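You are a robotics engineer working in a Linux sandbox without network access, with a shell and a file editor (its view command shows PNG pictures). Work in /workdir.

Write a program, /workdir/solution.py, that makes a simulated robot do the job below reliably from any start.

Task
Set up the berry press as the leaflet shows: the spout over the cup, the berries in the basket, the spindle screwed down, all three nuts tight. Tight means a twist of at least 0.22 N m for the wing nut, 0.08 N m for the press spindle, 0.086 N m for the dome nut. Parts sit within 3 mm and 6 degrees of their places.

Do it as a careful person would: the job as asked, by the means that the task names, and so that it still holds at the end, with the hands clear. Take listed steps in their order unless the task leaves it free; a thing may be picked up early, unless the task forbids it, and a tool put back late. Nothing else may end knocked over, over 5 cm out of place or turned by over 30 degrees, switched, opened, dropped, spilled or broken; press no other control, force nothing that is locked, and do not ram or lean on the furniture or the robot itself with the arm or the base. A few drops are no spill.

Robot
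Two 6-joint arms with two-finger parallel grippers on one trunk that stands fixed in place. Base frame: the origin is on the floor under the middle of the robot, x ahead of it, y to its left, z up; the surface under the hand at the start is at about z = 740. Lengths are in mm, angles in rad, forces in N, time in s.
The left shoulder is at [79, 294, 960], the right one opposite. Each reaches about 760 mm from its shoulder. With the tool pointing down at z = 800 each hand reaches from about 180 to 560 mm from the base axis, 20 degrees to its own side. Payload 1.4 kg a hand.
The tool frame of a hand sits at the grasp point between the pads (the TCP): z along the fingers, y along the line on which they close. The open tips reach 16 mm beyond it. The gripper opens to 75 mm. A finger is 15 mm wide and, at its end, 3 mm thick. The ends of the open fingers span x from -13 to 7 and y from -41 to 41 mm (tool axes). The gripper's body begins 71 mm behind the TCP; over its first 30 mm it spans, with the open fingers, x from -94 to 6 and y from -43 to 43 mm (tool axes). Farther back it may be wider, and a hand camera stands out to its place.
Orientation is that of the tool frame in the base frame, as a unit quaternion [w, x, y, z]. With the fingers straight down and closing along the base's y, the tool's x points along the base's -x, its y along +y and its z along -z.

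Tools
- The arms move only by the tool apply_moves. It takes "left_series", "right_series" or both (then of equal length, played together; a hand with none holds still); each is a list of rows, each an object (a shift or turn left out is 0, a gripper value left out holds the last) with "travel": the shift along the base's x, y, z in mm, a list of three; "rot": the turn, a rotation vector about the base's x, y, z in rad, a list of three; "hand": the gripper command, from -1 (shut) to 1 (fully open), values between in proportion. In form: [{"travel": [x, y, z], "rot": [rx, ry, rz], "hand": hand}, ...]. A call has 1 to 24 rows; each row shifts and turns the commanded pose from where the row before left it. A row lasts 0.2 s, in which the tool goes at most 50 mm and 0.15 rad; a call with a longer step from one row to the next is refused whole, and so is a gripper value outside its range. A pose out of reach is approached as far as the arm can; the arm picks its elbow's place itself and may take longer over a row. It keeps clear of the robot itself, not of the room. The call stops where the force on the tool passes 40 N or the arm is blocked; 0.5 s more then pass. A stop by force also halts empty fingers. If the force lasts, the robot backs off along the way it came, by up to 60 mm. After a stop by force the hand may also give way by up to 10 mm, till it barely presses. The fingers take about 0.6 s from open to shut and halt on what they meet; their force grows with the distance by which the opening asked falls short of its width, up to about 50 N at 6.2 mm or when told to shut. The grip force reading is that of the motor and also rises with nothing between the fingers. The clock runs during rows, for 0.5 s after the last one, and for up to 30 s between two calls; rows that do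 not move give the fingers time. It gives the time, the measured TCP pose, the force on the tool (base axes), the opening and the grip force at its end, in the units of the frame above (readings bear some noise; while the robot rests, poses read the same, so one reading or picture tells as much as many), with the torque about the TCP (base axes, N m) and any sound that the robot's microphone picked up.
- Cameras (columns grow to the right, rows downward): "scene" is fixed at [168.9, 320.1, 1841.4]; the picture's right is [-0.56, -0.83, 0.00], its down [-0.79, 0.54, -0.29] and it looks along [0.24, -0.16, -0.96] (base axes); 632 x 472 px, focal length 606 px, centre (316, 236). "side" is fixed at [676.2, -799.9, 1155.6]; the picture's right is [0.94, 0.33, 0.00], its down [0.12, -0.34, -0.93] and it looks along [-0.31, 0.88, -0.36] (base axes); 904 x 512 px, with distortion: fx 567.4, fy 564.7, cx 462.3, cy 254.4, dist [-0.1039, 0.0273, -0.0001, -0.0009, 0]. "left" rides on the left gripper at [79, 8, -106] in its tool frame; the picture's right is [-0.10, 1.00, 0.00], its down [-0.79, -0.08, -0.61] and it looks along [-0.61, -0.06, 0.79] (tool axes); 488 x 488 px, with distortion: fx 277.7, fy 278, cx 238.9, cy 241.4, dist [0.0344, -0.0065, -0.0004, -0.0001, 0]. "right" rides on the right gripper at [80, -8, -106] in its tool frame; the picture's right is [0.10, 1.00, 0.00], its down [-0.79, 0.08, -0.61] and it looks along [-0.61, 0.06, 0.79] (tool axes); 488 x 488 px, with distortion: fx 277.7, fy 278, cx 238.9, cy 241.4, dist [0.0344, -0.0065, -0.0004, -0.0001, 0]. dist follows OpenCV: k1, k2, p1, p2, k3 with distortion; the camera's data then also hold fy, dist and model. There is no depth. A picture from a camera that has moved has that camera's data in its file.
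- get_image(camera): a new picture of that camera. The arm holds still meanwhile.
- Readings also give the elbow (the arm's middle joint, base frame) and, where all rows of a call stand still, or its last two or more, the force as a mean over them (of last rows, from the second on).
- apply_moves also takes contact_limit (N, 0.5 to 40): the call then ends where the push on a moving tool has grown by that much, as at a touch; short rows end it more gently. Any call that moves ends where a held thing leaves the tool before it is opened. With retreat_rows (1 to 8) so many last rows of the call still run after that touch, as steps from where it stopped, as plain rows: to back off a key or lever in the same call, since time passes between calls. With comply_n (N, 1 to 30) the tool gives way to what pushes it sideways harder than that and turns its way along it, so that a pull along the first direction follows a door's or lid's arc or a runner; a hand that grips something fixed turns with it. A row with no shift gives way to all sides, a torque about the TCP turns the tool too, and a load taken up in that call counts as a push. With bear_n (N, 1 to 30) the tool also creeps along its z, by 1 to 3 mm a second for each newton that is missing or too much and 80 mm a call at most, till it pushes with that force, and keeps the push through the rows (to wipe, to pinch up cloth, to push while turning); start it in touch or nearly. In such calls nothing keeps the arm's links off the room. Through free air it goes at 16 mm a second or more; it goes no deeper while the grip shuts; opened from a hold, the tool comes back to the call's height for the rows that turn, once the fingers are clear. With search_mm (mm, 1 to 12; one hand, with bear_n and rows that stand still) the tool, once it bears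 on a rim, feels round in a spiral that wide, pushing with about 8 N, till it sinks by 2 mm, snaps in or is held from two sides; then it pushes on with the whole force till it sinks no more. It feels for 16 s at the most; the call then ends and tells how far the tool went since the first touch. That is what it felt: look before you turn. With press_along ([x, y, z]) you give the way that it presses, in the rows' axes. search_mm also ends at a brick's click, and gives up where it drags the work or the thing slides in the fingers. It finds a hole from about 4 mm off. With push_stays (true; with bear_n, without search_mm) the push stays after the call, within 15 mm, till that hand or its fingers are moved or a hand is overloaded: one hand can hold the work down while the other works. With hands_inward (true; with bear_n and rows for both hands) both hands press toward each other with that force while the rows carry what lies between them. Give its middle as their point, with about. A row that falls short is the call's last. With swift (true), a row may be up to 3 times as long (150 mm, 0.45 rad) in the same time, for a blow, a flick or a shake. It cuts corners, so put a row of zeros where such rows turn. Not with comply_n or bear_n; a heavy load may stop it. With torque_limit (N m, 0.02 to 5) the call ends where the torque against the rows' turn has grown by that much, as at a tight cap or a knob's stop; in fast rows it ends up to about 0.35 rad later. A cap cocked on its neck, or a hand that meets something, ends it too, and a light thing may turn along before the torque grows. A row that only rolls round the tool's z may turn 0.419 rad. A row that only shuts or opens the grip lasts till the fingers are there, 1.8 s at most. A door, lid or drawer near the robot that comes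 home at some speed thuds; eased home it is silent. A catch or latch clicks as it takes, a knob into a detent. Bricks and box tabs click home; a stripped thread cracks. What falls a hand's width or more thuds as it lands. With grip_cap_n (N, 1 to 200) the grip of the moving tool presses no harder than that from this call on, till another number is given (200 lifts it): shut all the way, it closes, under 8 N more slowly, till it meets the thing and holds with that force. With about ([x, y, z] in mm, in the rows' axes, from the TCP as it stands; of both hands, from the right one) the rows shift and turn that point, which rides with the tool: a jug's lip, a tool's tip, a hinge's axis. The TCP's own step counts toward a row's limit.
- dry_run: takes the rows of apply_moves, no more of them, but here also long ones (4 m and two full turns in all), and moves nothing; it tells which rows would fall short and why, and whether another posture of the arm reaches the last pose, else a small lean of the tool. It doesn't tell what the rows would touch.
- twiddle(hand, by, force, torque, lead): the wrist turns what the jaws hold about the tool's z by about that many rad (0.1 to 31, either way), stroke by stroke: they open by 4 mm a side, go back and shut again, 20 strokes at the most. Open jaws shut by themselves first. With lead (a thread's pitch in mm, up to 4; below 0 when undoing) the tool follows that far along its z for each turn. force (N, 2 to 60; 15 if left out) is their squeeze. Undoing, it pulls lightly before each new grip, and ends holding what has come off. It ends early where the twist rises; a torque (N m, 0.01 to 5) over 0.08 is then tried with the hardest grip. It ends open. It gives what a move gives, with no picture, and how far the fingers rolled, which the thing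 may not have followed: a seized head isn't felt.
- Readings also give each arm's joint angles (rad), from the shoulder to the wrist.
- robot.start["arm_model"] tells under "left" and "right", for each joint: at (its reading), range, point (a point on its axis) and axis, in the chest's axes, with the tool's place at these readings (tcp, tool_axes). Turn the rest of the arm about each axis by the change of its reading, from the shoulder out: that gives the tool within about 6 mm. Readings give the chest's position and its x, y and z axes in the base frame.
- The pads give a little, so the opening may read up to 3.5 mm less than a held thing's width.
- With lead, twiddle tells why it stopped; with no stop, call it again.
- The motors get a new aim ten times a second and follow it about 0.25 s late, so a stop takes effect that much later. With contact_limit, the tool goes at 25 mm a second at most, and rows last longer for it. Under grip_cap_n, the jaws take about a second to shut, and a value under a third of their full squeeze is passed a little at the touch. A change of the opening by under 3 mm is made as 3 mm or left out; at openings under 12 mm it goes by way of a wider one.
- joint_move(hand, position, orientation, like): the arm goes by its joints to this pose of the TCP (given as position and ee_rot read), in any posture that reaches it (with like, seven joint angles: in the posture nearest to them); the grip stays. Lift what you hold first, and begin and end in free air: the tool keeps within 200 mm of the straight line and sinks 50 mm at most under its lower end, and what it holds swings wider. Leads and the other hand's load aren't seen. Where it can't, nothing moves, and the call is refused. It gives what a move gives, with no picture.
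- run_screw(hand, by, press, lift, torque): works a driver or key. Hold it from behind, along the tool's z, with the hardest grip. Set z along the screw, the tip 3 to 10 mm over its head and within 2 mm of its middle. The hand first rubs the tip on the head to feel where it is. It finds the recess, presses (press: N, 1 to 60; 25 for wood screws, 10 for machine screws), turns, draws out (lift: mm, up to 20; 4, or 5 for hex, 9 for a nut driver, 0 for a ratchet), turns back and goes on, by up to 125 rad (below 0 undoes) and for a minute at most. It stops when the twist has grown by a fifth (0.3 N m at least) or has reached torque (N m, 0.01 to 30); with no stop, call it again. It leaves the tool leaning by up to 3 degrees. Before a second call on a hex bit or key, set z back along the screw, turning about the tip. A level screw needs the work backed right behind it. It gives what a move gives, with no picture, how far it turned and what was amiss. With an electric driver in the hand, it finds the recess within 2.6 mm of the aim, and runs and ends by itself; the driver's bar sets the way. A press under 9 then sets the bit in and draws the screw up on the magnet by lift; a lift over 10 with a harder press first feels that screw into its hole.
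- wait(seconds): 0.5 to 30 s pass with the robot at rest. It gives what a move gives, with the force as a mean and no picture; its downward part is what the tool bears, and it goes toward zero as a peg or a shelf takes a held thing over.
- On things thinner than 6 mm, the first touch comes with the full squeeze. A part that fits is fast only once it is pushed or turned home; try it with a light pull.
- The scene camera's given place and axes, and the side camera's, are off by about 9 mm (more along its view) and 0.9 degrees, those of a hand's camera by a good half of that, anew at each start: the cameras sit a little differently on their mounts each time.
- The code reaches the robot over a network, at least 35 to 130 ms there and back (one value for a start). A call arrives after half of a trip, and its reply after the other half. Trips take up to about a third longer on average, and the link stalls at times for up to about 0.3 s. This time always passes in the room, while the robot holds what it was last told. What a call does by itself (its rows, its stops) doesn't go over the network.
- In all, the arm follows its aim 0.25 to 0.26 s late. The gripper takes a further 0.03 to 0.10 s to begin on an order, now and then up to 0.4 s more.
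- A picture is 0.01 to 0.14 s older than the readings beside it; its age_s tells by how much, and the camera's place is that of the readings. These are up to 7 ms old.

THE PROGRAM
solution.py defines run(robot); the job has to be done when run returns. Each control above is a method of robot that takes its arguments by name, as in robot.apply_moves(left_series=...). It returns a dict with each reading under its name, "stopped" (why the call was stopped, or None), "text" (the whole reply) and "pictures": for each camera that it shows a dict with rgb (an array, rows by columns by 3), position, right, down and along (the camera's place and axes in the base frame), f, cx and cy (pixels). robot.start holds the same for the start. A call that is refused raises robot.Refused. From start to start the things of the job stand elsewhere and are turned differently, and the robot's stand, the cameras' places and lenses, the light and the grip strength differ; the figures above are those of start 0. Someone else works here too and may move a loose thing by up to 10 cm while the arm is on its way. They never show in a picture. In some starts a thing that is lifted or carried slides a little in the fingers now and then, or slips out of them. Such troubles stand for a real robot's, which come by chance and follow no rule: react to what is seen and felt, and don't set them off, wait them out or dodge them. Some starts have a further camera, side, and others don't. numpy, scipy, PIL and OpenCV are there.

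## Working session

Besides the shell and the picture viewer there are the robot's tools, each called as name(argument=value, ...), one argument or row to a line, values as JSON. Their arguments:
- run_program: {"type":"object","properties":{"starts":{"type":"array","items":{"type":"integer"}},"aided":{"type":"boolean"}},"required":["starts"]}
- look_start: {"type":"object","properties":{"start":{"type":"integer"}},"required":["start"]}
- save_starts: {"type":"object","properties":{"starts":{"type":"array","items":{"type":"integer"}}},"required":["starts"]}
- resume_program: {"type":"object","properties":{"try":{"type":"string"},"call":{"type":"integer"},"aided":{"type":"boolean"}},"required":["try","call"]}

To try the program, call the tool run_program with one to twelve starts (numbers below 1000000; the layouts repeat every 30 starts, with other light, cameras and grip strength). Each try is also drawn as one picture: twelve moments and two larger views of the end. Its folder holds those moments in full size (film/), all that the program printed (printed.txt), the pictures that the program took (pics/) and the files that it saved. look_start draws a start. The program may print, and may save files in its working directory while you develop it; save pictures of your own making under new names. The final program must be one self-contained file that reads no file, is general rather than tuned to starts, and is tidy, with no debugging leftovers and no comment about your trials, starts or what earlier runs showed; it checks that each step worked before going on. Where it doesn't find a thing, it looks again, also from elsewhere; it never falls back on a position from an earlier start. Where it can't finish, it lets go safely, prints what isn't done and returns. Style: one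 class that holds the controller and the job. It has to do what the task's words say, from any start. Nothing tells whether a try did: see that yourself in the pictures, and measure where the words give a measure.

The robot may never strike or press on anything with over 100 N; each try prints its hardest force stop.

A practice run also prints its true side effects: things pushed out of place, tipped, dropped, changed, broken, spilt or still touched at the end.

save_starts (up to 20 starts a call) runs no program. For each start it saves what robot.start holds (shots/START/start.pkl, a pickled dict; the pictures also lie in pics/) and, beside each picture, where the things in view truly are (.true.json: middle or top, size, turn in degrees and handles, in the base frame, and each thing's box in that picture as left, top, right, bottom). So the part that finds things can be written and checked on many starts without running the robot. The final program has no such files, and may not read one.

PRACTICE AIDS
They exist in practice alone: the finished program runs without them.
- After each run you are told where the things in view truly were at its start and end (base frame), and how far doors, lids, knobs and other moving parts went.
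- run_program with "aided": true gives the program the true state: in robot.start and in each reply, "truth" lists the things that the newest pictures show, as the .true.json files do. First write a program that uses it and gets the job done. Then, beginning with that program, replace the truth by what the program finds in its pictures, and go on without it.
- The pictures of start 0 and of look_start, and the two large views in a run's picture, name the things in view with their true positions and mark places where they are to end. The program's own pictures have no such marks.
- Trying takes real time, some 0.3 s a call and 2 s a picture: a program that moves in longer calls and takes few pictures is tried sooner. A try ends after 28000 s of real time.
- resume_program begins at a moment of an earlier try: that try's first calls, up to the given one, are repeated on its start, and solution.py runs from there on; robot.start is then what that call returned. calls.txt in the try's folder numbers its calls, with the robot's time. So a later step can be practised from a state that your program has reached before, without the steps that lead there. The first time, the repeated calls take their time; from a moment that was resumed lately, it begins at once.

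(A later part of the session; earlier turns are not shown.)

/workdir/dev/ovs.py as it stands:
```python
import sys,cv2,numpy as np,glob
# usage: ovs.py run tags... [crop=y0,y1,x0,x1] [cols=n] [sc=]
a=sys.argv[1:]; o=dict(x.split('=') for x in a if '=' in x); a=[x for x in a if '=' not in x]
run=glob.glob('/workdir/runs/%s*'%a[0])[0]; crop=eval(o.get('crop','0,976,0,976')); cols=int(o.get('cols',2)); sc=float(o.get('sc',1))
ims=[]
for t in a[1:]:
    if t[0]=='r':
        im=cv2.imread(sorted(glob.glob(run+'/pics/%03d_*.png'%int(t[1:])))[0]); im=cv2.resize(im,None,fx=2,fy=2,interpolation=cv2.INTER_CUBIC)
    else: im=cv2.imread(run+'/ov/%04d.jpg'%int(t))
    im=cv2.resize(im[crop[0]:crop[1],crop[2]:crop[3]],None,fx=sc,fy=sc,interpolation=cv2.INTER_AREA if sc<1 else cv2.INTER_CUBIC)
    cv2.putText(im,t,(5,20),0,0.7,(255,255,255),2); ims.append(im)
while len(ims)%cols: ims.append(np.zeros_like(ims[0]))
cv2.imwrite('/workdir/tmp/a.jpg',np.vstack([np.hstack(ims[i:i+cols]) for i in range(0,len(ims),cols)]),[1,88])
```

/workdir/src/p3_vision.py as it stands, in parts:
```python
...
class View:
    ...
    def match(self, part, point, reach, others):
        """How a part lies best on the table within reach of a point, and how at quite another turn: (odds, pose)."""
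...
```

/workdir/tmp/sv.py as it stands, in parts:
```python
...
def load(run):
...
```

```bash
cd /workdir && sed -n 195,300p runs/046_start30/out.txt | cut -c1-170 | grep -v "see .* frame"; echo ......; sed -n 728,760p runs/046_start30/out.txt | cut -c1-170
```

```text
PLAN berries left last lean 15 15 [ 0.41  0.66  1.32  0.84  1.54 -0.06] 254.6
   pinpoint [(1.2, array([-0.55,  0.8 ,  0.  ]))]
   see 0115 berries share 0.36 chi 0.0 [ 0.45  0.19  0.22  0.02 -0.03  0.  ] 
   land [0.96 1.36 1.07]
   at grasp [-0.96 -1.36 -1.07 -0.11  0.35 -0.09]
   gap 46.5 [-0.84 -0.9  -0.83 -0.18  0.09  0.  ] [-0.1  0.3 -0.3]
   see 0121 basket share 0.63 chi 0.0 [-0.18  0.36  0.1   0.01 -0.22  0.  ] 
   see 0121 berries share 0.38 chi 0.0 [-2.32  2.   -0.66 -1.03  0.25 -0.  ] ERR [ 1.38 -0.35 -2.46] tilt 1
   see 0121 berries share 0.50 chi 0.0 [ 0.05  0.44 -0.04 -0.99 -0.2  -0.  ] ERR [-3.89  1.37  5.24] tilt 1
   line up [ 2.38 -1.21  4.35  0.92 -0.77  0.3 ]
   work in 0 0 [ 0.51  0.03 52.35] [-2.68  2.21 37.81  0.64  2.1   0.32] entry 58 [-3.9  1.7 -1.5]
   sink 0.4792619285352657 [-1.1  0.7  0. ]
   see 0125 basket share 0.62 chi 0.0 [-0.05  0.17  0.21 -0.09 -0.14  0.  ] 
   see 0125 berries share 0.31 chi 0.0 [ 1.37 -0.02  0.67 -0.39  0.31  0.  ] ERR [ 5.85 -2.53 -1.55] tilt 2
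   see 0125 berries share 0.52 chi 0.0 [ 0.36  0.34  0.09 -0.42 -0.02  0.  ] ERR [-0.19 -0.07  9.24] tilt 2
   SLID [-12.12   5.69  13.46   9.08  22.02   0.14]
   seen [-0.08 -0.46 49.89 10.47 23.36  0.09]
   work in 0 0 [ 2.24 -0.53 55.68] [-5.65  2.48 43.51  0.81  1.79  0.13] entry 58 [1.1 0.1 1. ]
   sink 6.249572873920101 [ 3.5 -1.7  1.1]
   see 0132 basket share 0.57 chi 0.0 [ 1.75 -1.1   0.52 -0.03 -0.07  0.  ] 
   see 0132 berries share 0.45 chi 0.0 [-0.51  0.19 -0.28 -0.3  -0.03 -0.  ] ERR [-4.49  1.93  8.2 ] tilt 23
   see 0132 berries share 0.47 chi 0.0 [ 0.28 -0.02 -0.41  0.39  0.67 -0.  ] ERR [-4.91  2.1   8.03] tilt 23
   seen [-5.04  3.01 43.3   0.17  1.18  0.01]
   work in 0 0 [ 3.35 -1.48 59.32] [-6.46  2.9  47.62  0.87  2.05  0.44] entry 58 [-1.6  0.   1.2]
   sink 8.813423401397927 [0.9 0.4 2.4]
   sink 7.463398169629727 [-2.5  0.7  0.3]
   sink 6.977409174412401 [-0.6  1.4  0.9]
   see 0143 basket share 0.53 chi 0.0 [ 1.   -0.67  0.48  0.07  0.12 -0.  ] 
   see 0143 berries share 0.31 chi 0.0 [ 0.31 -0.33  0.38  0.3   0.07 -0.  ] ERR [-3.94  1.94  3.8 ] tilt 36
   see 0143 berries share 0.31 chi 0.0 [-0.64  0.15  0.13  0.21 -0.68  0.  ] ERR [0.12 0.3  7.55] tilt 36
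   seen [-4.39  2.64 44.92  0.76  1.55  0.89]
   work in 2 0 [ 3.44 -0.35 56.42] [-5.15  3.44 43.65  0.69  2.41  0.08] entry 58 [-0.7  1.4  1.3]
   sink 6.785652614992728 [0.2 0.3 1.9]
   see 0150 basket share 0.56 chi 0.0 [-0.71  0.54  0.29 -0.16  0.1   0.  ] 
   see 0150 berries share 0.29 chi 0.0 [ 0.58 -0.41  0.47  0.13 -0.01  0.  ] ERR [-2.8   1.72  3.57] tilt 32
   see 0150 berries share 0.27 chi 0.0 [-0.56 -0.15 -0.32  0.91 -0.69  0.  ] ERR [ 2.18 -0.98  6.79] tilt 32
   seen [-4.47  2.85 43.72  0.64  2.47 -0.06]
   work in -2 0 [-3.03  1.83 52.13] [-6.29  3.65 43.6   0.75  1.55  0.13] entry 58 [-0.4  0.7  0.8]
   sink 6.065374029210034 [-0.6 -0.3  0.4]
   see 0157 basket share 0.55 chi 0.0 [ 0.74  0.76  0.06 -0.19  0.08  0.  ] 
   see 0157 berries share 0.30 chi 0.0 [ 0.36 -0.37  0.18  0.03 -0.04 -0.  ] ERR [-3.99  1.34  3.52] tilt 33
   see 0157 berries share 0.37 chi 0.0 [-0.16  0.08 -0.01 -0.02 -0.65 -0.  ] ERR [-1.76  0.56  8.12] tilt 33
   seen [-4.62  2.73 42.63  0.56  0.82  0.43]
   work in 0 2 [ 2.06  1.65 55.15] [-7.55  4.16 43.33  0.79  2.5   0.03] entry 58 [-2.6  1.4 -0.5]
   sink 5.7102127490815064 [-2.1  0.3  0.8]
   see 0164 basket share 0.56 chi 0.0 [-1.72  0.32  0.26 -0.09 -0.01 -0.  ] 
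   see 0164 berries share 0.32 chi 0.0 [ 0.24 -0.16 -0.12  0.22 -0.08  0.  ] ERR [-3.56  1.89  3.36] tilt 29
   see 0164 berries share 0.39 chi 0.0 [ 0.29  0.29 -0.12 -0.88  0.46  0.  ] ERR [-2.58  2.41  8.14] tilt 29
   seen [-5.34  2.83 42.49  1.26  2.2   0.2 ]
   work in 0 -2 [-0.14 -3.7  56.3 ] [-7.26  0.36 47.37  0.33  2.15  0.4 ] entry 58 [-2.5  1.   2.2]
   sink 5.558040086273536 [3.9 0.  1.2]
   sink 5.466445431175771 [ 0.3 -0.4  0.9]
   see 0173 basket share 0.56 chi 0.0 [ 0.73 -1.43  0.52 -0.12 -0.02  0.  ] 
   see 0173 berries share 0.28 chi 0.0 [ 0.65 -0.44  0.44  0.05  0.07 -0.  ] ERR [-3.32  2.08  3.9 ] tilt 28
   see 0173 berries share 0.40 chi 0.0 [ 0.07  0.11 -0.13 -0.33 -0.21  0.  ] ERR [-3.25  2.46  8.13] tilt 28
   SLID [-0.17  0.21  4.72  0.81  2.56 -0.02]
   seen [-4.74  3.02 47.33  1.26  4.44  0.69]
   work in 0 0 [ 2.59 -0.46 57.91] [-4.95  2.57 47.5   0.99  1.54 -0.35] entry 58 [-0.5  0.9  2.6]
   sink 10.293054601194285 [-0.8  0.   2.6]
   see 0180 basket share 0.60 chi 0.0 [ 1.31 -0.49  0.19 -0.17 -0.04 -0.  ] 
   see 0180 berries share 0.44 chi 0.0 [ 0.28  0.32 -0.36 -0.3   0.22 -0.  ] ERR [-4.06  2.72  7.38] tilt 29
   see 0180 berries share 0.48 chi 0.0 [ 0.02  0.1  -0.    0.83 -0.29  0.  ] ERR [-1.06  0.62  6.6 ] tilt 29
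   seen [-5.03  3.73 46.52  0.65  1.69 -0.17]
   work in 2.5 2.2 [ 8.62  0.07 60.88] [ 2.37  1.36 57.35 -0.06  0.38  0.31] entry 58 [-3.7  1.9  3.7]
   see 0185 basket share 0.41 chi 0.0 [ 1.4   0.16  0.23 -0.01  0.16 -0.  ] 
   see 0185 berries share 0.43 chi 0.0 [ 0.35  0.16 -0.18 -0.21  0.2   0.  ] ERR [-3.51  3.12  7.13] tilt 34
   see 0185 berries share 0.40 chi 0.0 [ 0.05  0.07  0.09 -1.6  -0.4   0.  ] ERR [-7.21  4.85  7.46] tilt 34
   seen [ 1.2   1.11 58.22  0.02  0.24  0.39]
   work in -2.5 -2.2 [-1.05 -1.41 56.7 ] [-8.13  3.72 47.18  1.19  1.71  0.56] entry 58 [-3.3  2.  -0.3]
   sink 10.206805663186628 [-0.2  0.9  1.3]
   see 0192 basket share 0.58 chi 0.0 [-1.11 -0.17  0.16 -0.08 -0.04 -0.  ] 
   see 0192 berries share 0.41 chi 0.0 [ 0.45  0.17 -0.1  -0.13  0.1   0.  ] ERR [-3.82  2.42  7.78] tilt 33
   see 0192 berries share 0.44 chi 0.0 [ 0.17  0.35 -0.35 -0.35  0.51  0.  ] ERR [-4.94  3.07  7.61] tilt 33
   seen [-5.11  3.38 46.9   1.37  1.21  0.8 ]
   work in 2.5 -2.2 [ 3.76 -5.75 59.6 ] [-5.52  2.23 48.13  1.    1.79  0.4 ] entry 58 [-1.4  2.3  1.7]
   sink 9.926485814632997 [0.2 1.1 0.3]
   sink 9.618894922823984 [-0.2  0.   0.9]
   see 0201 basket share 0.55 chi 0.0 [-0.5   0.31  0.05 -0.16 -0.09  0.  ] 
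   see 0201 berries share 0.43 chi 0.0 [ 0.63  0.33  0.62 -0.29  0.01  0.  ] ERR [-2.99  2.97  8.2 ] tilt 34
   see 0201 berries share 0.48 chi 0.0 [ 0.03  0.17  0.12  0.02 -0.14  0.  ] ERR [-1.3   1.72  7.77] tilt 34
   seen [-4.74  3.63 47.35  1.12  1.91  0.74]
   work in -2.5 2.2 [ 1.    2.86 56.91] [-6.68  4.77 47.75  0.68  1.69 -0.03] entry 58 [ 0.9 -0.7  3. ]
   sink 10.488535982074723 [0.6 0.6 1.3]
   see 0208 basket share 0.60 chi 0.0 [ 0.03 -0.01  0.14 -0.09 -0.08 -0.  ] 
   see 0208 berries share 0.42 chi 0.0 [ 0.87  0.12  0.72 -0.44  0.18 -0.  ] ERR [-2.55  2.66  7.37] tilt 31
   see 0208 berries share 0.48 chi 0.0 [ 0.29  0.11  0.13 -0.04  0.    0.  ] ERR [-0.85  1.51  6.85] tilt 31
   seen [-4.39  3.3  47.52  0.42  1.52  0.07]
Trouble: the berries does not go in
   pull 23.510963317198957
   see 0213 berries share 0.45 chi 0.0 [-1.38 -0.41  1.01 -0.07  0.06  0.  ] ERR [-9.22  3.07  8.41] tilt 30
   see 0213 berries share 0.48 chi 0.0 [-0.52 -0.24  0.74 -0.18 -0.03  0.  ] ERR [-9.41  2.99  8.22] tilt 30
   put [ 7.24  0.82  6.81  0.31 -1.9   0.05] [-2.9 -0.6  5.7]
......
   see 0677 yoke share 0.68 chi 0.0 [ 0.69 -0.22 -0.51  0.18  0.42  0.69] 
   see 0677 spindle share 0.65 chi 0.0 [ 0.97  0.15 -0.05  0.16  0.83 -0.  ] ERR [-0.85  0.98  0.58] tilt 0
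   see 0677 spindle share 0.67 chi 0.0 [ 0.1   0.11 -0.92 -0.02 -0.57 -0.  ] ERR [0.46 1.03 1.91] tilt 0
   seen [ 0.05  1.96 24.86  0.26 -0.14  0.62]
   pull 4.15995491038268
SCREW spindle left lean -15 -113.47226533629201 111.52773466370797
   fell short [143.51 584.72 -45.43 -48.08 -81.61  30.07] [ 1.25  1.32  0.91 -1.4   2.96 -1.1 ]
   see 0690 frame share 0.09 chi 0.7 [ 1.91 -0.39  0.21 -0.04 -0.17  0.02] 
   find leaflet 2.9 leaflet same [734.14 314.14]
   find handle 1.5 handle same [ 325.5  -165.57]
   find holder 0.7 holder same [ 450.99 -116.3 ]
   find dome 1.3 dome same [ 364.64 -401.36]
LOOK left [ 223.14  315.16 1088.99] 1343.6 {'frame': 0}
   find frame 1.8 frame same [409.27 194.43]
   see 0694 frame share 0.78 chi 1.6 [ 2.42 -2.03 -1.21  0.24  0.22 -0.45] 
LOOK left [148.59 167.84 956.63] 1350.4 {'frame': np.float64(1.8)}
   find frame 2.2 frame same [413.75 191.15]
   see 0696 frame share 0.75 chi 1.2 [ 0.9  -0.09  1.21 -0.18 -0.11  0.16] 
   find leaflet 0.1 leaflet same [713.61 338.7 ]
   see 0698 frame share 0.68 chi 1.6 [ 0.77  1.66 -0.31  0.3  -0.04  0.02] 
   land [-0.1   0.47  0.61]
   regrip 0.0 1360.1
Trouble: the fingers missed the spindle
   !! call 705 ['heard: thud']
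   !! call 706 ['heard: thud, thud']
SCREW spindle left lean -15 -102.8092543115055 122.19074568849449
   see 0708 frame share 0.66 chi 0.7 [-0.62  0.37 -0.09  0.18  0.13 -0.08] 
   see 0709 frame share 0.66 chi 0.6 [-0.66  0.46 -0.13  0.17  0.14 -0.08] 
   land [-0.03  0.86  0.02]
   regrip 0.0 1371.3
Trouble: the fingers missed the spindle
SCREW spindle left lean -15 -102.8019720673381 122.1980279326619
   see 0720 frame share 0.67 chi 1.1 [-0.49  1.66  0.19  0.13  0.08 -0.01] 
```

```bash
cd /workdir && cat > dev/calls.py <<'E'
# calls.py RUN a b : readings of calls a..b
import sys,pickle,glob,numpy as np
np.set_printoptions(precision=2,suppress=True,linewidth=220)
f=open(glob.glob('/workdir/runs/%s*/calls.pkl'%sys.argv[1])[0],'rb'); a,b=int(sys.argv[2]),int(sys.argv[3]); arm='left'
while True:
    try: n,k,kw,r=pickle.load(f)
    except EOFError: break
    if k!='get_image': arm=kw.get('hand') or ('left' if 'left_series' in kw else 'right')
    if a<=n<=b:
        if k=='get_image': print(n,'image',kw['camera']); continue
        rows=kw.get(arm+'_series',[])
        print(n,k[:5],arm,len(rows),{x:y for x,y in kw.items() if 'series' not in x and k=='apply_moves'},np.array(r[arm+'_position']).round(0),'q',np.array(r[arm+'_joint angles'])[[0,1,3,4,5,6]],'F',np.array(r[arm+'_contact_force']).round(0),'gap',r[arm+'_finger_gap'],(r.get('stopped') or '')[:60])
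        if len(sys.argv)>4: print(r['text'][:int(sys.argv[4])])
E
python3 dev/calls.py 046_start30 676 706; sed -n 715,728p runs/046_start30/out.txt | cut -c1-200; python3 dev/calls.py 046_start30 685 685 400
```

```text
676 apply right 17 {} [403. 220. 955.] q [ 1.25  1.16  1.13 -1.14  2.84 -0.36] F [3. 2. 2.] gap 24.5 
677 image right
678 apply right 24 {} [403. 214. 947.] q [ 1.26  1.36  0.89 -1.44  2.87 -0.75] F [13. 21.  2.] gap 24.8 
679 apply right 18 {} [406. 203. 950.] q [ 1.25  1.45  0.73 -1.51  2.88 -1.01] F [13.  5.  0.] gap 25.9 
680 apply right 4 {} [407. 204. 948.] q [ 1.25  1.49  0.65 -1.49  2.88 -1.04] F [16.  4.  5.] gap 25.9 
681 apply right 3 {'grip_cap_n': 200} [407. 205. 948.] q [ 1.25  1.48  0.68 -1.49  2.87 -1.04] F [13. 17.  3.] gap 25.9 
682 apply right 5 {} [411. 188. 953.] q [ 1.24  1.48  0.64 -1.49  2.94 -1.19] F [15.  3. -2.] gap 26.4 
683 apply right 24 {'swift': True} [407. 188. 953.] q [ 1.24  1.42  0.74 -1.47  2.95 -1.17] F [10. 18. -1.] gap 26.7 
684 apply right 13 {'swift': True} [403. 184. 950.] q [ 1.25  1.33  0.91 -1.4   2.96 -1.11] F [ 9. 17.  1.] gap 26.5 
685 joint right 0 {} [404. 183. 945.] q [ 1.24  1.35  0.89 -1.43  2.95 -1.13] F [ 0.  8. -0.] gap 26.4 
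686 apply right 24 {'swift': True} [ 505. -377.  999.] q [-0.01  0.26  1.62  0.59  1.96 -0.28] F [ 1.  1. -1.] gap 26.4 
687 apply right 10 {'swift': True} [ 251. -400.  993.] q [-0.47 -0.12  1.87  1.31  1.6   0.03] F [ 4. -1.  2.] gap 26.4 
688 apply left 13 {'swift': True} [412. 208. 992.] q [0.24 0.35 1.35 1.51 1.78 1.99] F [-3.  2. -2.] gap 39.6 
689 joint left 0 {} [412. 208. 993.] q [0.24 0.35 1.35 1.51 1.78 1.99] F [-3.  2. -2.] gap 39.6 
690 image left
691 apply left 13 {'swift': True} [214. 471. 995.] q [-0.85 -0.13  1.87  1.25  1.54 -0.04] F [3. 2. 2.] gap 39.6 
692 image scene
693 apply left 11 {'swift': True} [326. 290. 986.] q [ 0.02  0.01  1.78  1.21  1.54 -0.03] F [-1.  1.  1.] gap 74.6 
694 image left
695 apply left 12 {'swift': True} [280. 157. 915.] q [ 0.74 -0.32  2.41  0.58  2.    0.76] F [2. 0. 2.] gap 74.6 
696 image left
697 apply left 12 {'swift': True} [420. 172. 993.] q [0.33 0.41 1.26 1.48 1.79 1.79] F [-4.  2. -2.] gap 39.6 
698 image left
699 apply left 4 {} [422. 172. 968.] q [0.32 0.41 1.36 1.39 1.79 1.79] F [ 2. -1.  1.] gap 39.6 
700 apply left 2 {'grip_cap_n': 200} [422. 172. 968.] q [0.33 0.41 1.36 1.39 1.79 1.79] F [-1.  0.  0.] gap 0.0 
701 joint left 0 {} [422. 171. 969.] q [0.33 0.41 1.36 1.39 1.79 1.79] F [-1.  0.  0.] gap 0.0 
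702 apply left 2 {'grip_cap_n': 200} [421. 171. 969.] q [0.33 0.41 1.36 1.39 1.79 1.79] F [-0. -0.  1.] gap 15.9 
703 apply left 5 {} [420. 170. 997.] q [0.33 0.42 1.23 1.5  1.79 1.79] F [-3.  1. -1.] gap 15.9 
704 joint right 0 {} [ 250. -400.  993.] q [-0.47 -0.12  1.88  1.31  1.6   0.03] F [0. 0. 1.] gap 26.4 
705 apply right 2 {'grip_cap_n': 200} [ 250. -400.  993.] q [-0.47 -0.12  1.88  1.31  1.6   0.03] F [-0.  1. -0.] gap 42.4 
706 apply right 5 {} [ 250. -399. 1021.] q [-0.47 -0.11  1.75  1.42  1.6   0.03] F [-0. -0. -1.] gap 42.4 
   see 0668 dome share 0.78 chi 2.1 [-5.51 -0.67 -1.    0.02  0.14 -0.2 ] 
LOOK left [ 240.3   144.85 1013.99] 1287.6 {'frame': np.float64(2.3)}
   find frame 2.4 frame same [399.91 226.3 ]
   see 0670 frame share 0.69 chi 3.2 [-2.8  -0.56 -0.62 -0.13  0.13  0.29] 
   find holder 0.8 holder same [ 441.59 -103.42]
   see 0670 holder share 0.81 chi 0.7 [ 1.14 -1.67  1.06 -0.13 -0.1  -0.04] 
   see 0674 frame share 0.00 chi 11.2 [ 4.   -3.    0.    0.    0.   -0.88] 
   see 0674 yoke share 0.67 chi 0.0 [-1.53 -0.75 -0.14  0.41  0.49  0.71] 
   see 0674 spindle share 0.68 chi 0.0 [ 0.74  0.09 -0.15  0.07  0.86 -0.  ] ERR [0.19 0.6  0.87] tilt 1
   see 0674 spindle share 0.67 chi 0.0 [-0.45  0.15 -0.7   0.07 -0.01 -0.  ] ERR [0.84 0.61 1.52] tilt 1
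   line up [-2.97  1.4   3.96  0.58 -0.83  0.3 ]
   work in 0 0 [-0.59  0.57 30.66] [ 0.56  2.08 24.63  0.17 -0.11  0.7 ] entry 32.2 [2.7 1.6 1.5]
   see 0677 frame share 0.37 chi 0.1 [ 0.01  0.35 -0.14  0.01  0.01  0.06] 
   see 0677 yoke share 0.68 chi 0.0 [ 0.69 -0.22 -0.51  0.18  0.42  0.69] 
685 joint right 0 {} [404. 183. 945.] q [ 1.24  1.35  0.89 -1.43  2.95 -1.13] F [ 0.  8. -0.] gap 26.4 
time_s: 1318.5
left_position: [213.6, 471.4, 995.4]
left_ee_rot: [0.074, -0.39, 0.917, 0.02]
left_contact_force: [1.1, 0.9, 1.0]
left_moment: [-0.02, 0.03, 0.01]
left_finger_gap: 74.6
left_grasp_force: 0.1
left_joint angles: [-0.852, -0.131, 0.0, 1.871, 1.25, 1.543, -0.045]
left_elbow: [51.0, 289.0, 1222.0]
right_position: [404.1, 183.1, 945.3]
right_ee_rot: [0.722, -0.06, 0.657, -0.209]
right_con
```

View /workdir/runs/046_start30/film.png

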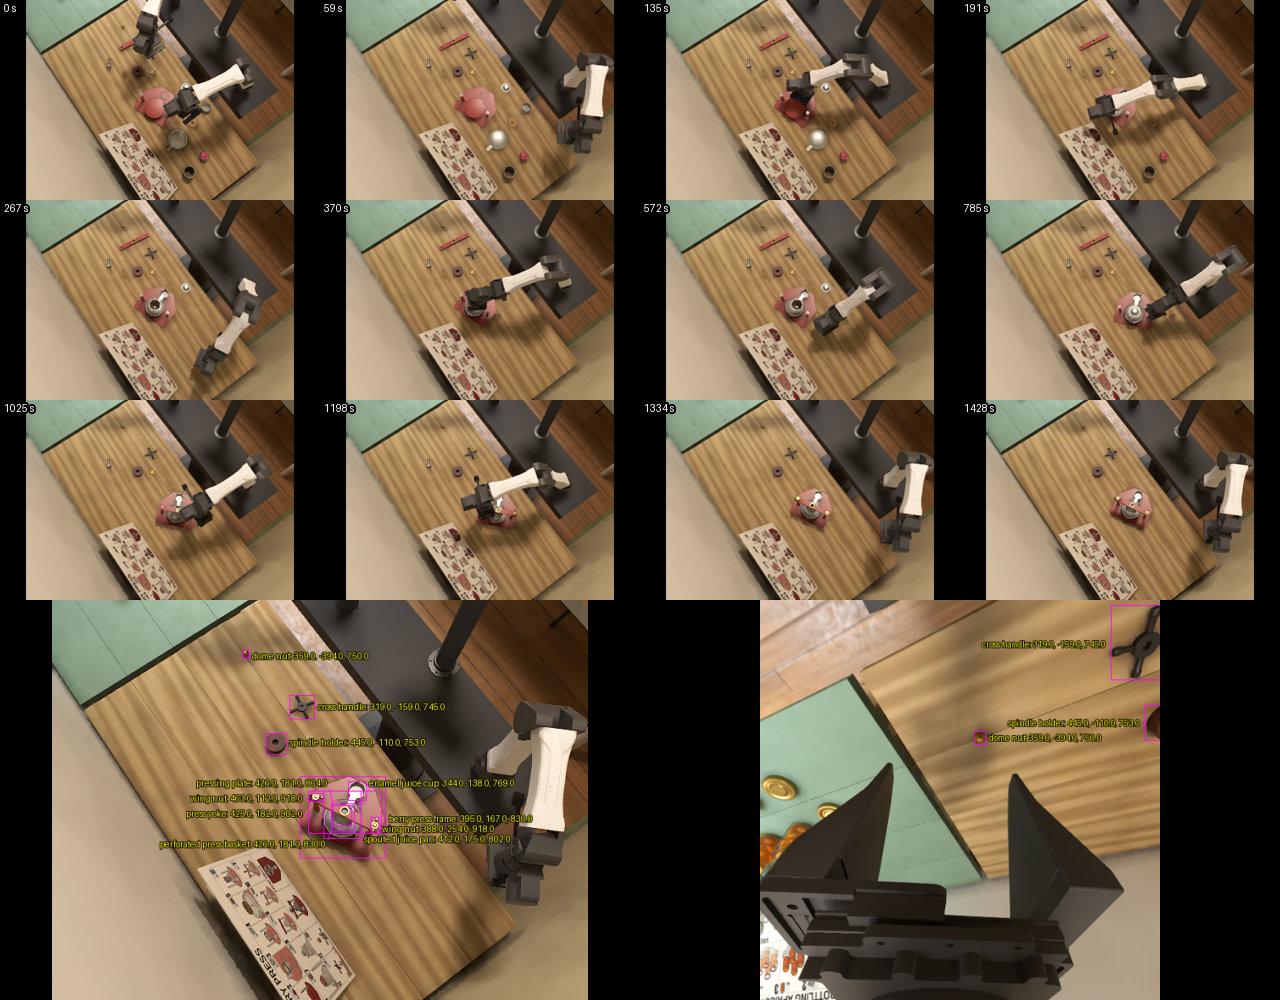

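```bash
cd /workdir && python3 - <<'E'
import pickle,numpy as np
f=open('runs/046_start30/calls.pkl','rb')
while True:
    try: n,k,kw,r=pickle.load(f)
    except EOFError: break
    if n in (679,680,681,682):
        print(n,[ (np.round(x['travel'],1).tolist(),np.round(x['rot'],2).tolist(),x.get('hand')) for x in kw['right_series']][-5:])
        print([l for l in r['text'].split('\n') if not l.startswith(('left','chest'))], r.get('stopped'))
E
grep -n "PLAN" runs/046_start30/out.txt runs/046_start33/out.txt runs/046_start65/out.txt runs/046_start42/out.txt| cut -c1-150
```

```text
679 [([0.9, 4.1, 9.3], [-0.14, 0.02, 0.0], None), ([0.9, 4.1, 9.3], [-0.14, 0.02, 0.0], None), ([0.9, 4.1, 9.3], [-0.14, 0.02, 0.0], None), ([0.0, 0.0, 0.0], [0.0, 0.0, 0.0], None), ([0.0, 0.0, 0.0], [0.0, 0.0, 0.0], None)]
['time_s: 1312.0', 'right_position: [406.2, 203.0, 950.3]', 'right_ee_rot: [0.768, 0.007, 0.631, -0.109]', 'right_contact_force: [13.2, 4.8, 0.3]', 'right_moment: [0.6, -0.05, 0.01]', 'right_finger_gap: 25.9', 'right_grasp_force: 50.4', 'right_joint angles: [1.251, 1.447, 0.0, 0.735, -1.506, 2.876, -1.009]', 'right_elbow: [149.2, -32.0, 993.0]', 'right hand out of reach, approached as far as the arm can: row 2 (row 2: joint 4 at its end (1 is at the shoulder); short by 8.0 mm and 0.087 rad)', "right joints allow a turn about the tool's z of: [0.0, 0.0]", 'stops so far: 2, the hardest at 40 N'] None
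680 [([-1.0, -1.8, -23.4], [-0.05, 0.05, -0.02], None), ([-1.0, -1.8, -23.4], [-0.05, 0.05, -0.02], None), ([0.0, 0.0, 0.0], [0.0, 0.0, 0.0], None), ([0.0, 0.0, 0.0], [0.0, 0.0, 0.0], None)]
['time_s: 1313.0', 'right_position: [406.6, 204.1, 947.9]', 'right_ee_rot: [0.766, 0.006, 0.632, -0.117]', 'right_contact_force: [15.8, 3.9, 4.6]', 'right_moment: [0.68, 0.1, 0.02]', 'right_finger_gap: 25.9', 'right_grasp_force: 50.4', 'right_joint angles: [1.251, 1.494, 0.0, 0.649, -1.491, 2.883, -1.044]', 'right_elbow: [148.9, -30.9, 980.1]', 'right hand out of reach, approached as far as the arm can: row 2 (row 2: joint 4, 5 at its end (1 is at the shoulder); short by 23.0 mm and 0.07 rad)', "right joints allow a turn about the tool's z of: [0.0, 0.0]", 'stops so far: 2, the hardest at 40 N'] None
681 [([2.6, -6.6, -6.7], [-0.08, 0.01, -0.05], None), ([2.6, -6.6, -6.7], [-0.08, 0.01, -0.05], None), ([0.0, 0.0, 0.0], [0.0, 0.0, 0.0], 0.06666666666666665)]
['time_s: 1313.8', 'right_position: [407.3, 204.9, 948.2]', 'right_ee_rot: [0.768, -0.001, 0.629, -0.119]', 'right_contact_force: [13.1, 17.0, 3.2]', 'right_moment: [0.57, 0.12, -0.03]', 'right_finger_gap: 25.9', 'right_grasp_force: 50.1', 'right_joint angles: [1.25, 1.482, 0.0, 0.675, -1.485, 2.873, -1.037]', 'right_elbow: [148.8, -31.0, 984.0]', 'right hand out of reach, approached as far as the arm can: row 1 (row 1: joint 4, 5 at its end (1 is at the shoulder); short by 7.0 mm and 0.07 rad)', "right joints allow a turn about the tool's z of: [0.0, 0.0]", 'stops so far: 2, the hardest at 40 N'] None
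682 [([0.7, 0.8, 19.9], [-0.01, -0.01, 0.01], None), ([-0.1, -0.3, 13.3], [-0.0, 0.0, -0.0], None), ([-0.0, -0.1, 7.3], [-0.0, 0.0, -0.0], None), ([-0.0, -0.1, 4.0], [-0.0, 0.0, 0.0], None), ([-0.0, -0.0, 2.0], [-0.0, 0.0, 0.0], None)]
['time_s: 1315.3', 'right_position: [410.7, 188.4, 953.1]', 'right_ee_rot: [0.742, -0.017, 0.646, -0.18]', 'right_contact_force: [15.4, 2.8, -1.6]', 'right_moment: [0.5, -0.11, -0.15]', 'right_finger_gap: 26.4', 'right_grasp_force: 50.0', 'right_joint angles: [1.236, 1.478, 0.0, 0.641, -1.485, 2.936, -1.192]', 'right_elbow: [153.1, -33.0, 983.9]', "right joints allow a turn about the tool's z of: [0.0, -0.175]", 'stops so far: 2, the hardest at 40 N'] None
runs/046_start30/out.txt:78:PLAN cup left last lean 15 15 [0.57 0.63 1.82 0.48 1.75 0.87] 119.2
runs/046_start30/out.txt:99:PLAN pan left last lean 25 25 [ 0.32  0.99  0.99  1.04  1.11 -1.45] 144.9
runs/046_start30/out.txt:148:PLAN disc left last lean 15 15 [0.41 0.75 1.43 0.66 1.67 0.45] 203.1
runs/046_start30/out.txt:173:PLAN basket left last lean 15 15 [ 0.4   0.7   1.37  0.78  1.41 -0.58] 230.2
runs/046_start30/out.txt:195:PLAN berries left last lean 15 15 [ 0.41  0.66  1.32  0.84  1.54 -0.06] 254.6
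runs/046_start30/out.txt:301:PLAN berries left last lean 15 15 [ 0.41  0.67  1.3   0.85  1.54 -0.06] 464.6
runs/046_start30/out.txt:363:PLAN berries left last lean 15 15 [ 0.4   0.67  1.29  0.85  1.54 -0.06] 562.5
runs/046_start30/out.txt:388:PLAN berries left last lean 15 15 [ 0.4   0.67  1.29  0.85  1.54 -0.06] 605.6
runs/046_start30/out.txt:416:PLAN plate left last lean 15 15 [ 0.4   0.66  1.35  0.81  1.53 -0.07] 643.9
runs/046_start30/out.txt:515:PLAN yoke right [350.  30. 740.] lean 15 15 [0.84 0.82 1.57 0.57 1.79 0.87] 791.7
runs/046_start30/out.txt:524:PLAN yoke left last lean 15 15 [ 0.23  0.25  1.8   0.81  1.4  -0.6 ] 815.6
runs/046_start30/out.txt:546:PLAN wing 1 right last lean 48 48 [1.11 1.01 0.69 0.59 1.65 0.09] 852.6
runs/046_start30/out.txt:620:PLAN wing 2 left last lean 15 15 [0.33 0.5  1.37 0.95 1.56 0.01] 1049.2
runs/046_start30/out.txt:695:PLAN spindle right last lean 15 97 [ 1.21  0.95  1.49 -1.08  2.54 -0.13] 1233.5
runs/046_start33/out.txt:90:PLAN cup left last lean 15 15 [ 0.86  0.73  1.63  0.57  1.43 -0.76] 101.8
runs/046_start33/out.txt:120:PLAN cup right last lean 25 25 [ 0.71  0.56  1.97  0.29  1.27 -0.7 ] 141.1
runs/046_start33/out.txt:141:PLAN pan left last lean 15 15 [0.6  0.35 2.08 0.51 1.8  0.78] 168.6
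runs/046_start33/out.txt:174:PLAN disc left last lean 15 15 [ 0.69  0.46  1.93  0.53  1.45 -0.67] 203.0
runs/046_start33/out.txt:199:PLAN basket left last lean 15 15 [0.7  0.38 1.88 0.61 1.71 0.36] 226.7
runs/046_start33/out.txt:222:PLAN berries left last lean 15 15 [0.69 0.33 1.82 0.71 1.64 0.1 ] 252.8
runs/046_start33/out.txt:243:PLAN plate right last lean 15 15 [ 0.91  0.73  1.24  0.91  1.55 -0.02] 284.6
runs/046_start33/out.txt:267:PLAN yoke right last lean 25 25 [0.97 0.65 1.23 1.01 1.94 1.04] 315.0
runs/046_start33/out.txt:304:PLAN wing 1 right last lean 25 25 [1.06 0.36 1.6  0.74 1.6  0.13] 367.4
runs/046_start33/out.txt:393:PLAN wing 2 left last lean 25 25 [ 0.59  0.38  1.56  0.73  1.61 -0.01] 579.4
runs/046_start33/out.txt:465:PLAN spindle right [ 500.  -203.   746.5] lean 40 40 [ 0.02  0.56  2.11 -0.17  1.26 -0.33] 764.7
runs/046_start33/out.txt:475:PLAN spindle right last lean -36 46 [ 0.88  0.24  1.82  0.28  1.49 -0.01] 791.2
runs/046_start33/out.txt:478:PLAN spindle right last lean -12 70 [ 0.68  0.23  2.12 -0.27  0.8  -0.3 ] 795.1
runs/046_start33/out.txt:538:PLAN handle left last lean 35 35 [ 0.65 -0.03  2.03  0.52  1.5  -0.16] 942.4
runs/046_start33/out.txt:563:PLAN dome right last lean 25 25 [ 0.9   0.52  1.21  0.97  1.53 -0.03] 981.4
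runs/046_start65/out.txt:202:PLAN cup left last lean -0 -0 [ 0.71  1.08  1.02  1.07  1.58 -0.47] 253.7
runs/046_start65/out.txt:224:PLAN pan left last lean 15 15 [0.5  0.39 2.02 0.63 1.81 1.13] 289.4
runs/046_start65/out.txt:261:PLAN pan left last lean 15 15 [0.5  0.39 2.03 0.63 1.81 1.14] 329.1
runs/046_start65/out.txt:301:PLAN disc right last lean -0 -0 [0.84 1.09 0.83 1.2  1.61 1.72] 357.1
runs/046_start65/out.txt:306:PLAN disc right last lean -0 -0 [0.84 1.09 0.83 1.2  1.61 1.72] 382.1
runs/046_start65/out.txt:311:PLAN disc right last lean -0 -0 [0.84 1.09 0.83 1.2  1.61 1.72] 397.4
runs/046_start65/out.txt:314:PLAN disc right last lean -0 -0 [0.84 1.09 0.83 1.2  1.61 1.72] 408.4
runs/046_start65/out.txt:317:PLAN disc right last lean -0 -0 [0.84 1.09 0.83 1.2  1.61 1.72] 417.4
runs/046_start65/out.txt:322:PLAN disc right last lean -0 -0 [0.84 1.09 0.83 1.2  1.61 1.72] 434.7
runs/046_start42/out.txt:101:PLAN cup left last lean 15 15 [0.48 0.96 1.22 0.78 1.66 0.37] 136.9
runs/046_start42/out.txt:106:PLAN cup left last lean 15 15 [0.48 0.96 1.22 0.77 1.66 0.37] 150.3
runs/046_start42/out.txt:127:PLAN pan left last lean 35 35 [0.49 1.03 0.97 0.96 2.12 1.11] 172.9
runs/046_start42/out.txt:130:PLAN pan left last lean 35 35 [ 0.45  0.88  1.29  0.44  1.33 -0.37] 176.8
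runs/046_start42/out.txt:270:PLAN pan left last lean 35 35 [ 0.45  0.9   1.26  0.45  1.33 -0.37] 359.6
runs/046_start42/out.txt:302:PLAN pan left last lean 35 35 [ 0.45  0.9   1.26  0.45  1.33 -0.37] 395.0
runs/046_start42/out.txt:336:PLAN pan left last lean 35 35 [ 0.45  0.9   1.25  0.46  1.33 -0.37] 432.7
runs/046_start42/out.txt:361:PLAN pan left last lean 35 35 [ 0.45  0.9   1.25  0.46  1.33 -0.37] 465.4
runs/046_start42/out.txt:478:PLAN pan left last lean 35 35 [ 0.45  0.9   1.25  0.46  1.33 -0.37] 615.0
```

```bash
cd /workdir && python3 - <<'E'
import pickle,glob,re,collections
c=collections.Counter()
for p in glob.glob('runs/*/calls.pkl'):
    f=open(p,'rb')
    while True:
        try: n,k,kw,r=pickle.load(f)
        except Exception: break
        for l in r.get('text','').split('\n'):
            if not re.match(r'(left_|right_|chest|time_s|stops so far|\w+ joints allow)',l): c[k[:5]+' '+re.sub(r'-?[\d.]+','N',l)[:170].replace('left','H').replace('right','H')]+=1
for l,n in c.most_common(40): print(n,l)
E
python3 dev/ovs.py 046_start30 115 121 125 132 crop=150,650,200,750 sc=1.2
```

```text
843 get_i taken
13 apply H hand out of reach, approached as far as the arm can: row N (row N: the arm would meet the robot's body; short by N mm and N rad)
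7 apply stopped in row N (H hand): the torque grew by the amount asked; the commanded pose is now the measured one
3 apply stopped in row N (H hand): the force on the tool passed its limit at N N (the readings are from after the stop); the commanded pose is now the measured one
3 apply H hand out of reach, approached as far as the arm can: row N (row N: joint N, N at its end (N is at the shoulder); short by N mm and N rad)
3 apply H hand out of reach, approached as far as the arm can: row N (row N: the arm would meet the other arm; short by N mm and N rad)
1 apply stopped in row N (H hand): the arm was blocked; the commanded pose is now the measured one
1 apply H hand out of reach, approached as far as the arm can: row N (row N: joint N at its end (N is at the shoulder); short by N mm and N rad)
1 apply H hand out of reach, approached as far as the arm can: row N (row N: joint N, N, N at its end (N is at the shoulder); short by N mm and N rad)
1 apply heard: thud
1 apply heard: thud, thud
```

View /workdir/tmp/a.jpg

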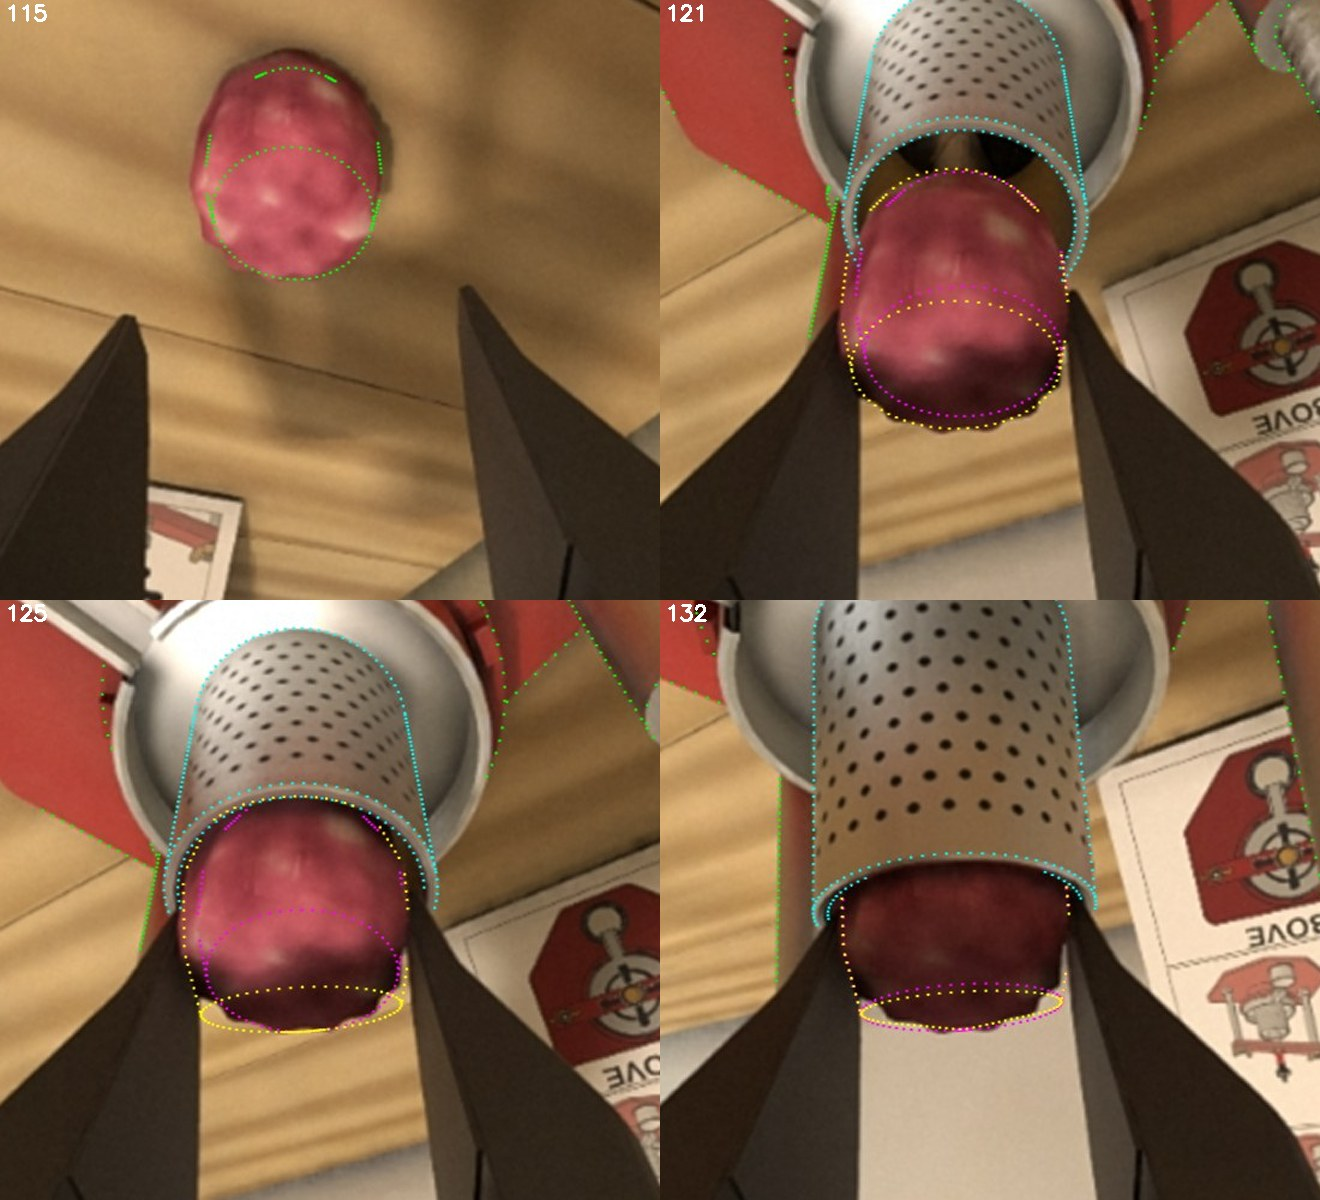

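```bash
cd /workdir && sed -n 127,185p runs/046_start42/out.txt | cut -c1-150; echo ....; sed -n 263,273p runs/046_start42/out.txt | cut -c1-150;  echo; sed -n 465,480p runs/046_start33/out.txt | cut -c1-150; python3 - <<'E'
import json
d=json.load(open('/workdir/shots/3/pics/000_scene.true.json')) if False else None
import glob
f=glob.glob('/workdir/shots/3/pics/*scene.true.json')[0]; d=json.load(open(f)); d=d if isinstance(d,list) else list(d.values())[0]
for t in d: print(t['name'],t.get('size'))
E
```

```text
PLAN pan left last lean 35 35 [0.49 1.03 0.97 0.96 2.12 1.11] 172.9
   pinpoint [(1.0, array([26.7 , -4.82,  0.07])), (-0.6, array([25.08, -4.27, -1.31]))]
   see 0061 pan share 0.29 chi 1.3 [-3.51  0.47 -1.7   0.06  0.26  0.31] 
PLAN pan left last lean 35 35 [ 0.45  0.88  1.29  0.44  1.33 -0.37] 176.8
   pinpoint [(0.1, array([4.73, 6.01, 0.01])), (-2.0, array([ 3.29,  6.79, -2.21]))]
   see 0064 pan share 0.28 chi 1.8 [-1.72  1.52 -1.45  0.2   0.05 -0.76] 
   land [ 0.66 -1.21  1.17]
   at grasp [-0.66  1.21 -1.17  0.09 -0.19  0.24]
   gap 2.2 [ 0.55 -0.05 -0.27 -0.21 -0.45  0.04] [ 0.8 -0.1  0. ]
   see 0069 frame share 0.24 chi 8.0 [ 3.8   2.62  0.95  0.23 -0.47  0.21] 
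   find frame 4.4 frame same [589.15  39.86]
   find leaflet 0.8 leaflet same [783.55 273.92]
   find yoke 5.2 yoke same [ 697.37 -272.79]
   find berries 1.9 berries same [416.85 376.41]
   find handle 1.9 handle same [ 402.77 -159.59]
   find plate 1.9 plate same [ 493.87 -313.32]
   find wing 1.9 wing 1 same [ 561.82 -325.87]
   find dome 1.8 dome same [ 327.7  -352.31]
   find basket 1.9 basket same [592.4  503.71]
   find spindle 1.5 spindle same [402.49  99.68]
LOOK right [ 451.59 -169.23  990.02] 211.6 {'frame': 1.5}
   find frame 3.0 frame same [587.24  46.86]
   see 0075 frame share 0.68 chi 0.9 [-1.8   7.1   0.15  0.14  0.23  1.1 ] 
   find holder 0.6 holder same [ 538.54 -107.46]
   see 0075 holder share 0.60 chi 1.5 [-0.55  2.33  0.37  0.19 -0.05 -0.13] 
   find wing 5.2 wing 2 same [365.63  -9.08]
   see 0075 wing 2 share 0.63 chi 21.6 [-11.73   4.27   0.84   0.09   0.72  -0.04] 
   find disc 4.6 disc same [329.87  90.54]
   see 0075 disc share 0.63 chi 36.3 [-6.53 18.13  3.88  0.62  0.13 -0.27] 
   find spindle 4.0 spindle same [400.07 103.86]
   see 0075 spindle share 0.44 chi 4.0 [-2.86  2.89  1.74  0.3   0.1   0.05] 
   find basket 0.2 basket same [586.71 522.15]
   see 0080 frame share 0.30 chi 1.3 [ 2.01 -1.18  0.34  0.07 -0.2  -0.22] 
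   spout 0.33 10.4
   see 0080 pan share 0.32 chi 0.0 [-1.75  1.39 -1.52  0.05 -0.56 10.94] ERR [ 11.31 -14.86  -4.73] tilt 1
   spout 0.36 12.8
   see 0080 pan share 0.58 chi 0.0 [-0.65  0.64  0.57  1.33  0.23 11.73] ERR [ 13.01 -16.37  -9.25] tilt 1
   SLID [-0.66  0.65 -6.83  3.42  2.39 11.72]
   line up [  0.3   11.16   5.61  -2.76  -2.98 -11.66]
   see 0082 frame share 0.23 chi 0.4 [ 0.11  0.96 -0.41  0.04  0.05  0.11] 
   spout 0.40 0.0
   see 0082 pan share 0.63 chi 0.0 [-1.19  0.6   0.54 -0.07  0.17 -0.65] ERR [ 14.35 -14.27  -9.42] tilt 3
   spout 0.40 0.0
   see 0082 pan share 0.63 chi 0.0 [-1.18  0.59  0.53 -0.07  0.17 -0.65] ERR [ 14.35 -14.28  -9.43] tilt 3
   line up [ 4.3  -0.61  5.31  0.15 -1.36  0.47]
   see 0084 frame share 0.32 chi 4.6 [ 2.41  2.62 -0.15  0.28 -0.28  0.17] 
   spout 0.40 0.0
   see 0084 pan share 0.63 chi 0.0 [-1.19  0.56  0.52 -0.07  0.16 -0.61] ERR [ 11.25 -18.43  -8.46] tilt 3
   spout 0.40 0.0
   see 0084 pan share 0.63 chi 0.0 [-1.17  0.55  0.51 -0.07  0.15 -0.61] ERR [ 11.26 -18.45  -8.47] tilt 3
   line up [ 4.42  1.86  3.53  0.05 -1.05 -0.01]
   work in 0 0 [-2.74 -0.1   1.21] [-6.3   0.26 -3.03  0.56  1.86  0.21] entry 6.3 [-3.7  2.7  2.6]
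   see 0088 frame share 0.25 chi 4.3 [-1.95 -2.75 -0.4  -0.13  0.17 -0.24] 
   spout 0.39 0.0
   see 0088 pan share 0.66 chi 0.0 [-1.03  0.91  1.35  0.77 -0.48 -0.46] ERR [ 12.21 -16.43 -10.  ] tilt 3
   spout 0.39 0.0
   see 0088 pan share 0.66 chi 0.0 [-0.49 -0.08  0.19  0.77 -0.48 -0.46] ERR [ 12.16 -16.38  -9.97] tilt 3
   seen [-5.21  1.4  -3.43  1.65  0.98  0.51]
   work in 0 0 [-1.94 -0.82  1.32] [-5.47 -0.23 -2.31  0.06  1.92  0.19] entry 6.3 [ 0.1 -0.5  1.9]
....
Trouble: the pan does not go in
   pull 29.351760471048465
   spout 0.43 0.0
   see 0148 pan share 0.67 chi 0.0 [-1.09  0.26 -0.4   0.89  2.85 -0.28] ERR [ 25.12 -14.19 -13.72] tilt 3
   spout 0.43 0.0
   see 0148 pan share 0.67 chi 0.0 [ 0.27 -0.4  -0.07 -0.4   0.19 -0.27] ERR [ 25.01 -14.13 -13.7 ] tilt 3
   put [-2.42 -1.17 -5.94 -0.57  0.69  0.17] [-0.3  1.  -0.5]
PLAN pan left last lean 35 35 [ 0.45  0.9   1.26  0.45  1.33 -0.37] 359.6
   pinpoint [(-4.5, array([-7.2 ,  0.33,  0.01])), (-1.7, array([-8.79,  0.12,  0.97]))]
Trouble: the pan is not where it was
   find frame 4.2 frame same [589.28  39.82]

PLAN spindle right [ 500.  -203.   746.5] lean 40 40 [ 0.02  0.56  2.11 -0.17  1.26 -0.33] 764.7
   pinpoint [(2.4, array([ 2.69, -3.71,  0.04])), (-4.3, array([ 12.26, -18.8 ,  -2.58]))]
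   see 0405 spindle share 0.53 chi 1.9 [-0.2  -0.11 -2.51 -0.16  0.33 -0.12] 
   land [0.04 1.91 0.77]
   at grasp [-0.04 -1.91 -0.77 -0.14  0.03 -0.57]
   gap 11.0 [-0.04 -1.92 -0.56 -0.3  -0.1  -0.76] [-0.2  0.6  0.6]
   see 0410 spindle share 0.21 chi 0.0 [-1.86 -0.46 -1.28  0.78 -0.15 -0.  ] ERR [ 3.05 -5.51 -2.14] tilt 89
   see 0410 spindle share 0.34 chi 0.0 [ 0.36  0.24  0.1  -0.2   0.21  0.  ] ERR [ 7.17 -3.64 -2.76] tilt 89
   SLID [ 1.31  0.78 -5.24 -4.68  8.02 -0.  ]
   put [ 2.99 -1.59 -2.2   0.12 -0.69 -0.31] [-0.3  0.1  1.2]
PLAN spindle right last lean -36 46 [ 0.88  0.24  1.82  0.28  1.49 -0.01] 791.2
   pinpoint [(1.7, array([-2.64,  7.56,  0.58])), (-11.8, array([-19.8 , -30.42,   2.99]))]
   see 0416 spindle share 0.44 chi 0.1 [-0.07  0.03 -0.39 -0.06 -0.01 -0.1 ] 
PLAN spindle right last lean -12 70 [ 0.68  0.23  2.12 -0.27  0.8  -0.3 ] 795.1
   pinpoint [(-1.0, array([ 0.26,  3.26, -0.02])), (-1.7, array([ 10.08, -16.32,   3.14]))]
   see 0418 spindle share 0.33 chi 0.0 [ 0.03 -0.   -0.    0.01  0.01 -0.08] Traceback (most recent call last):
  File "<stdin>", line 5, in <module>
TypeError: 'float' object is not iterable
```

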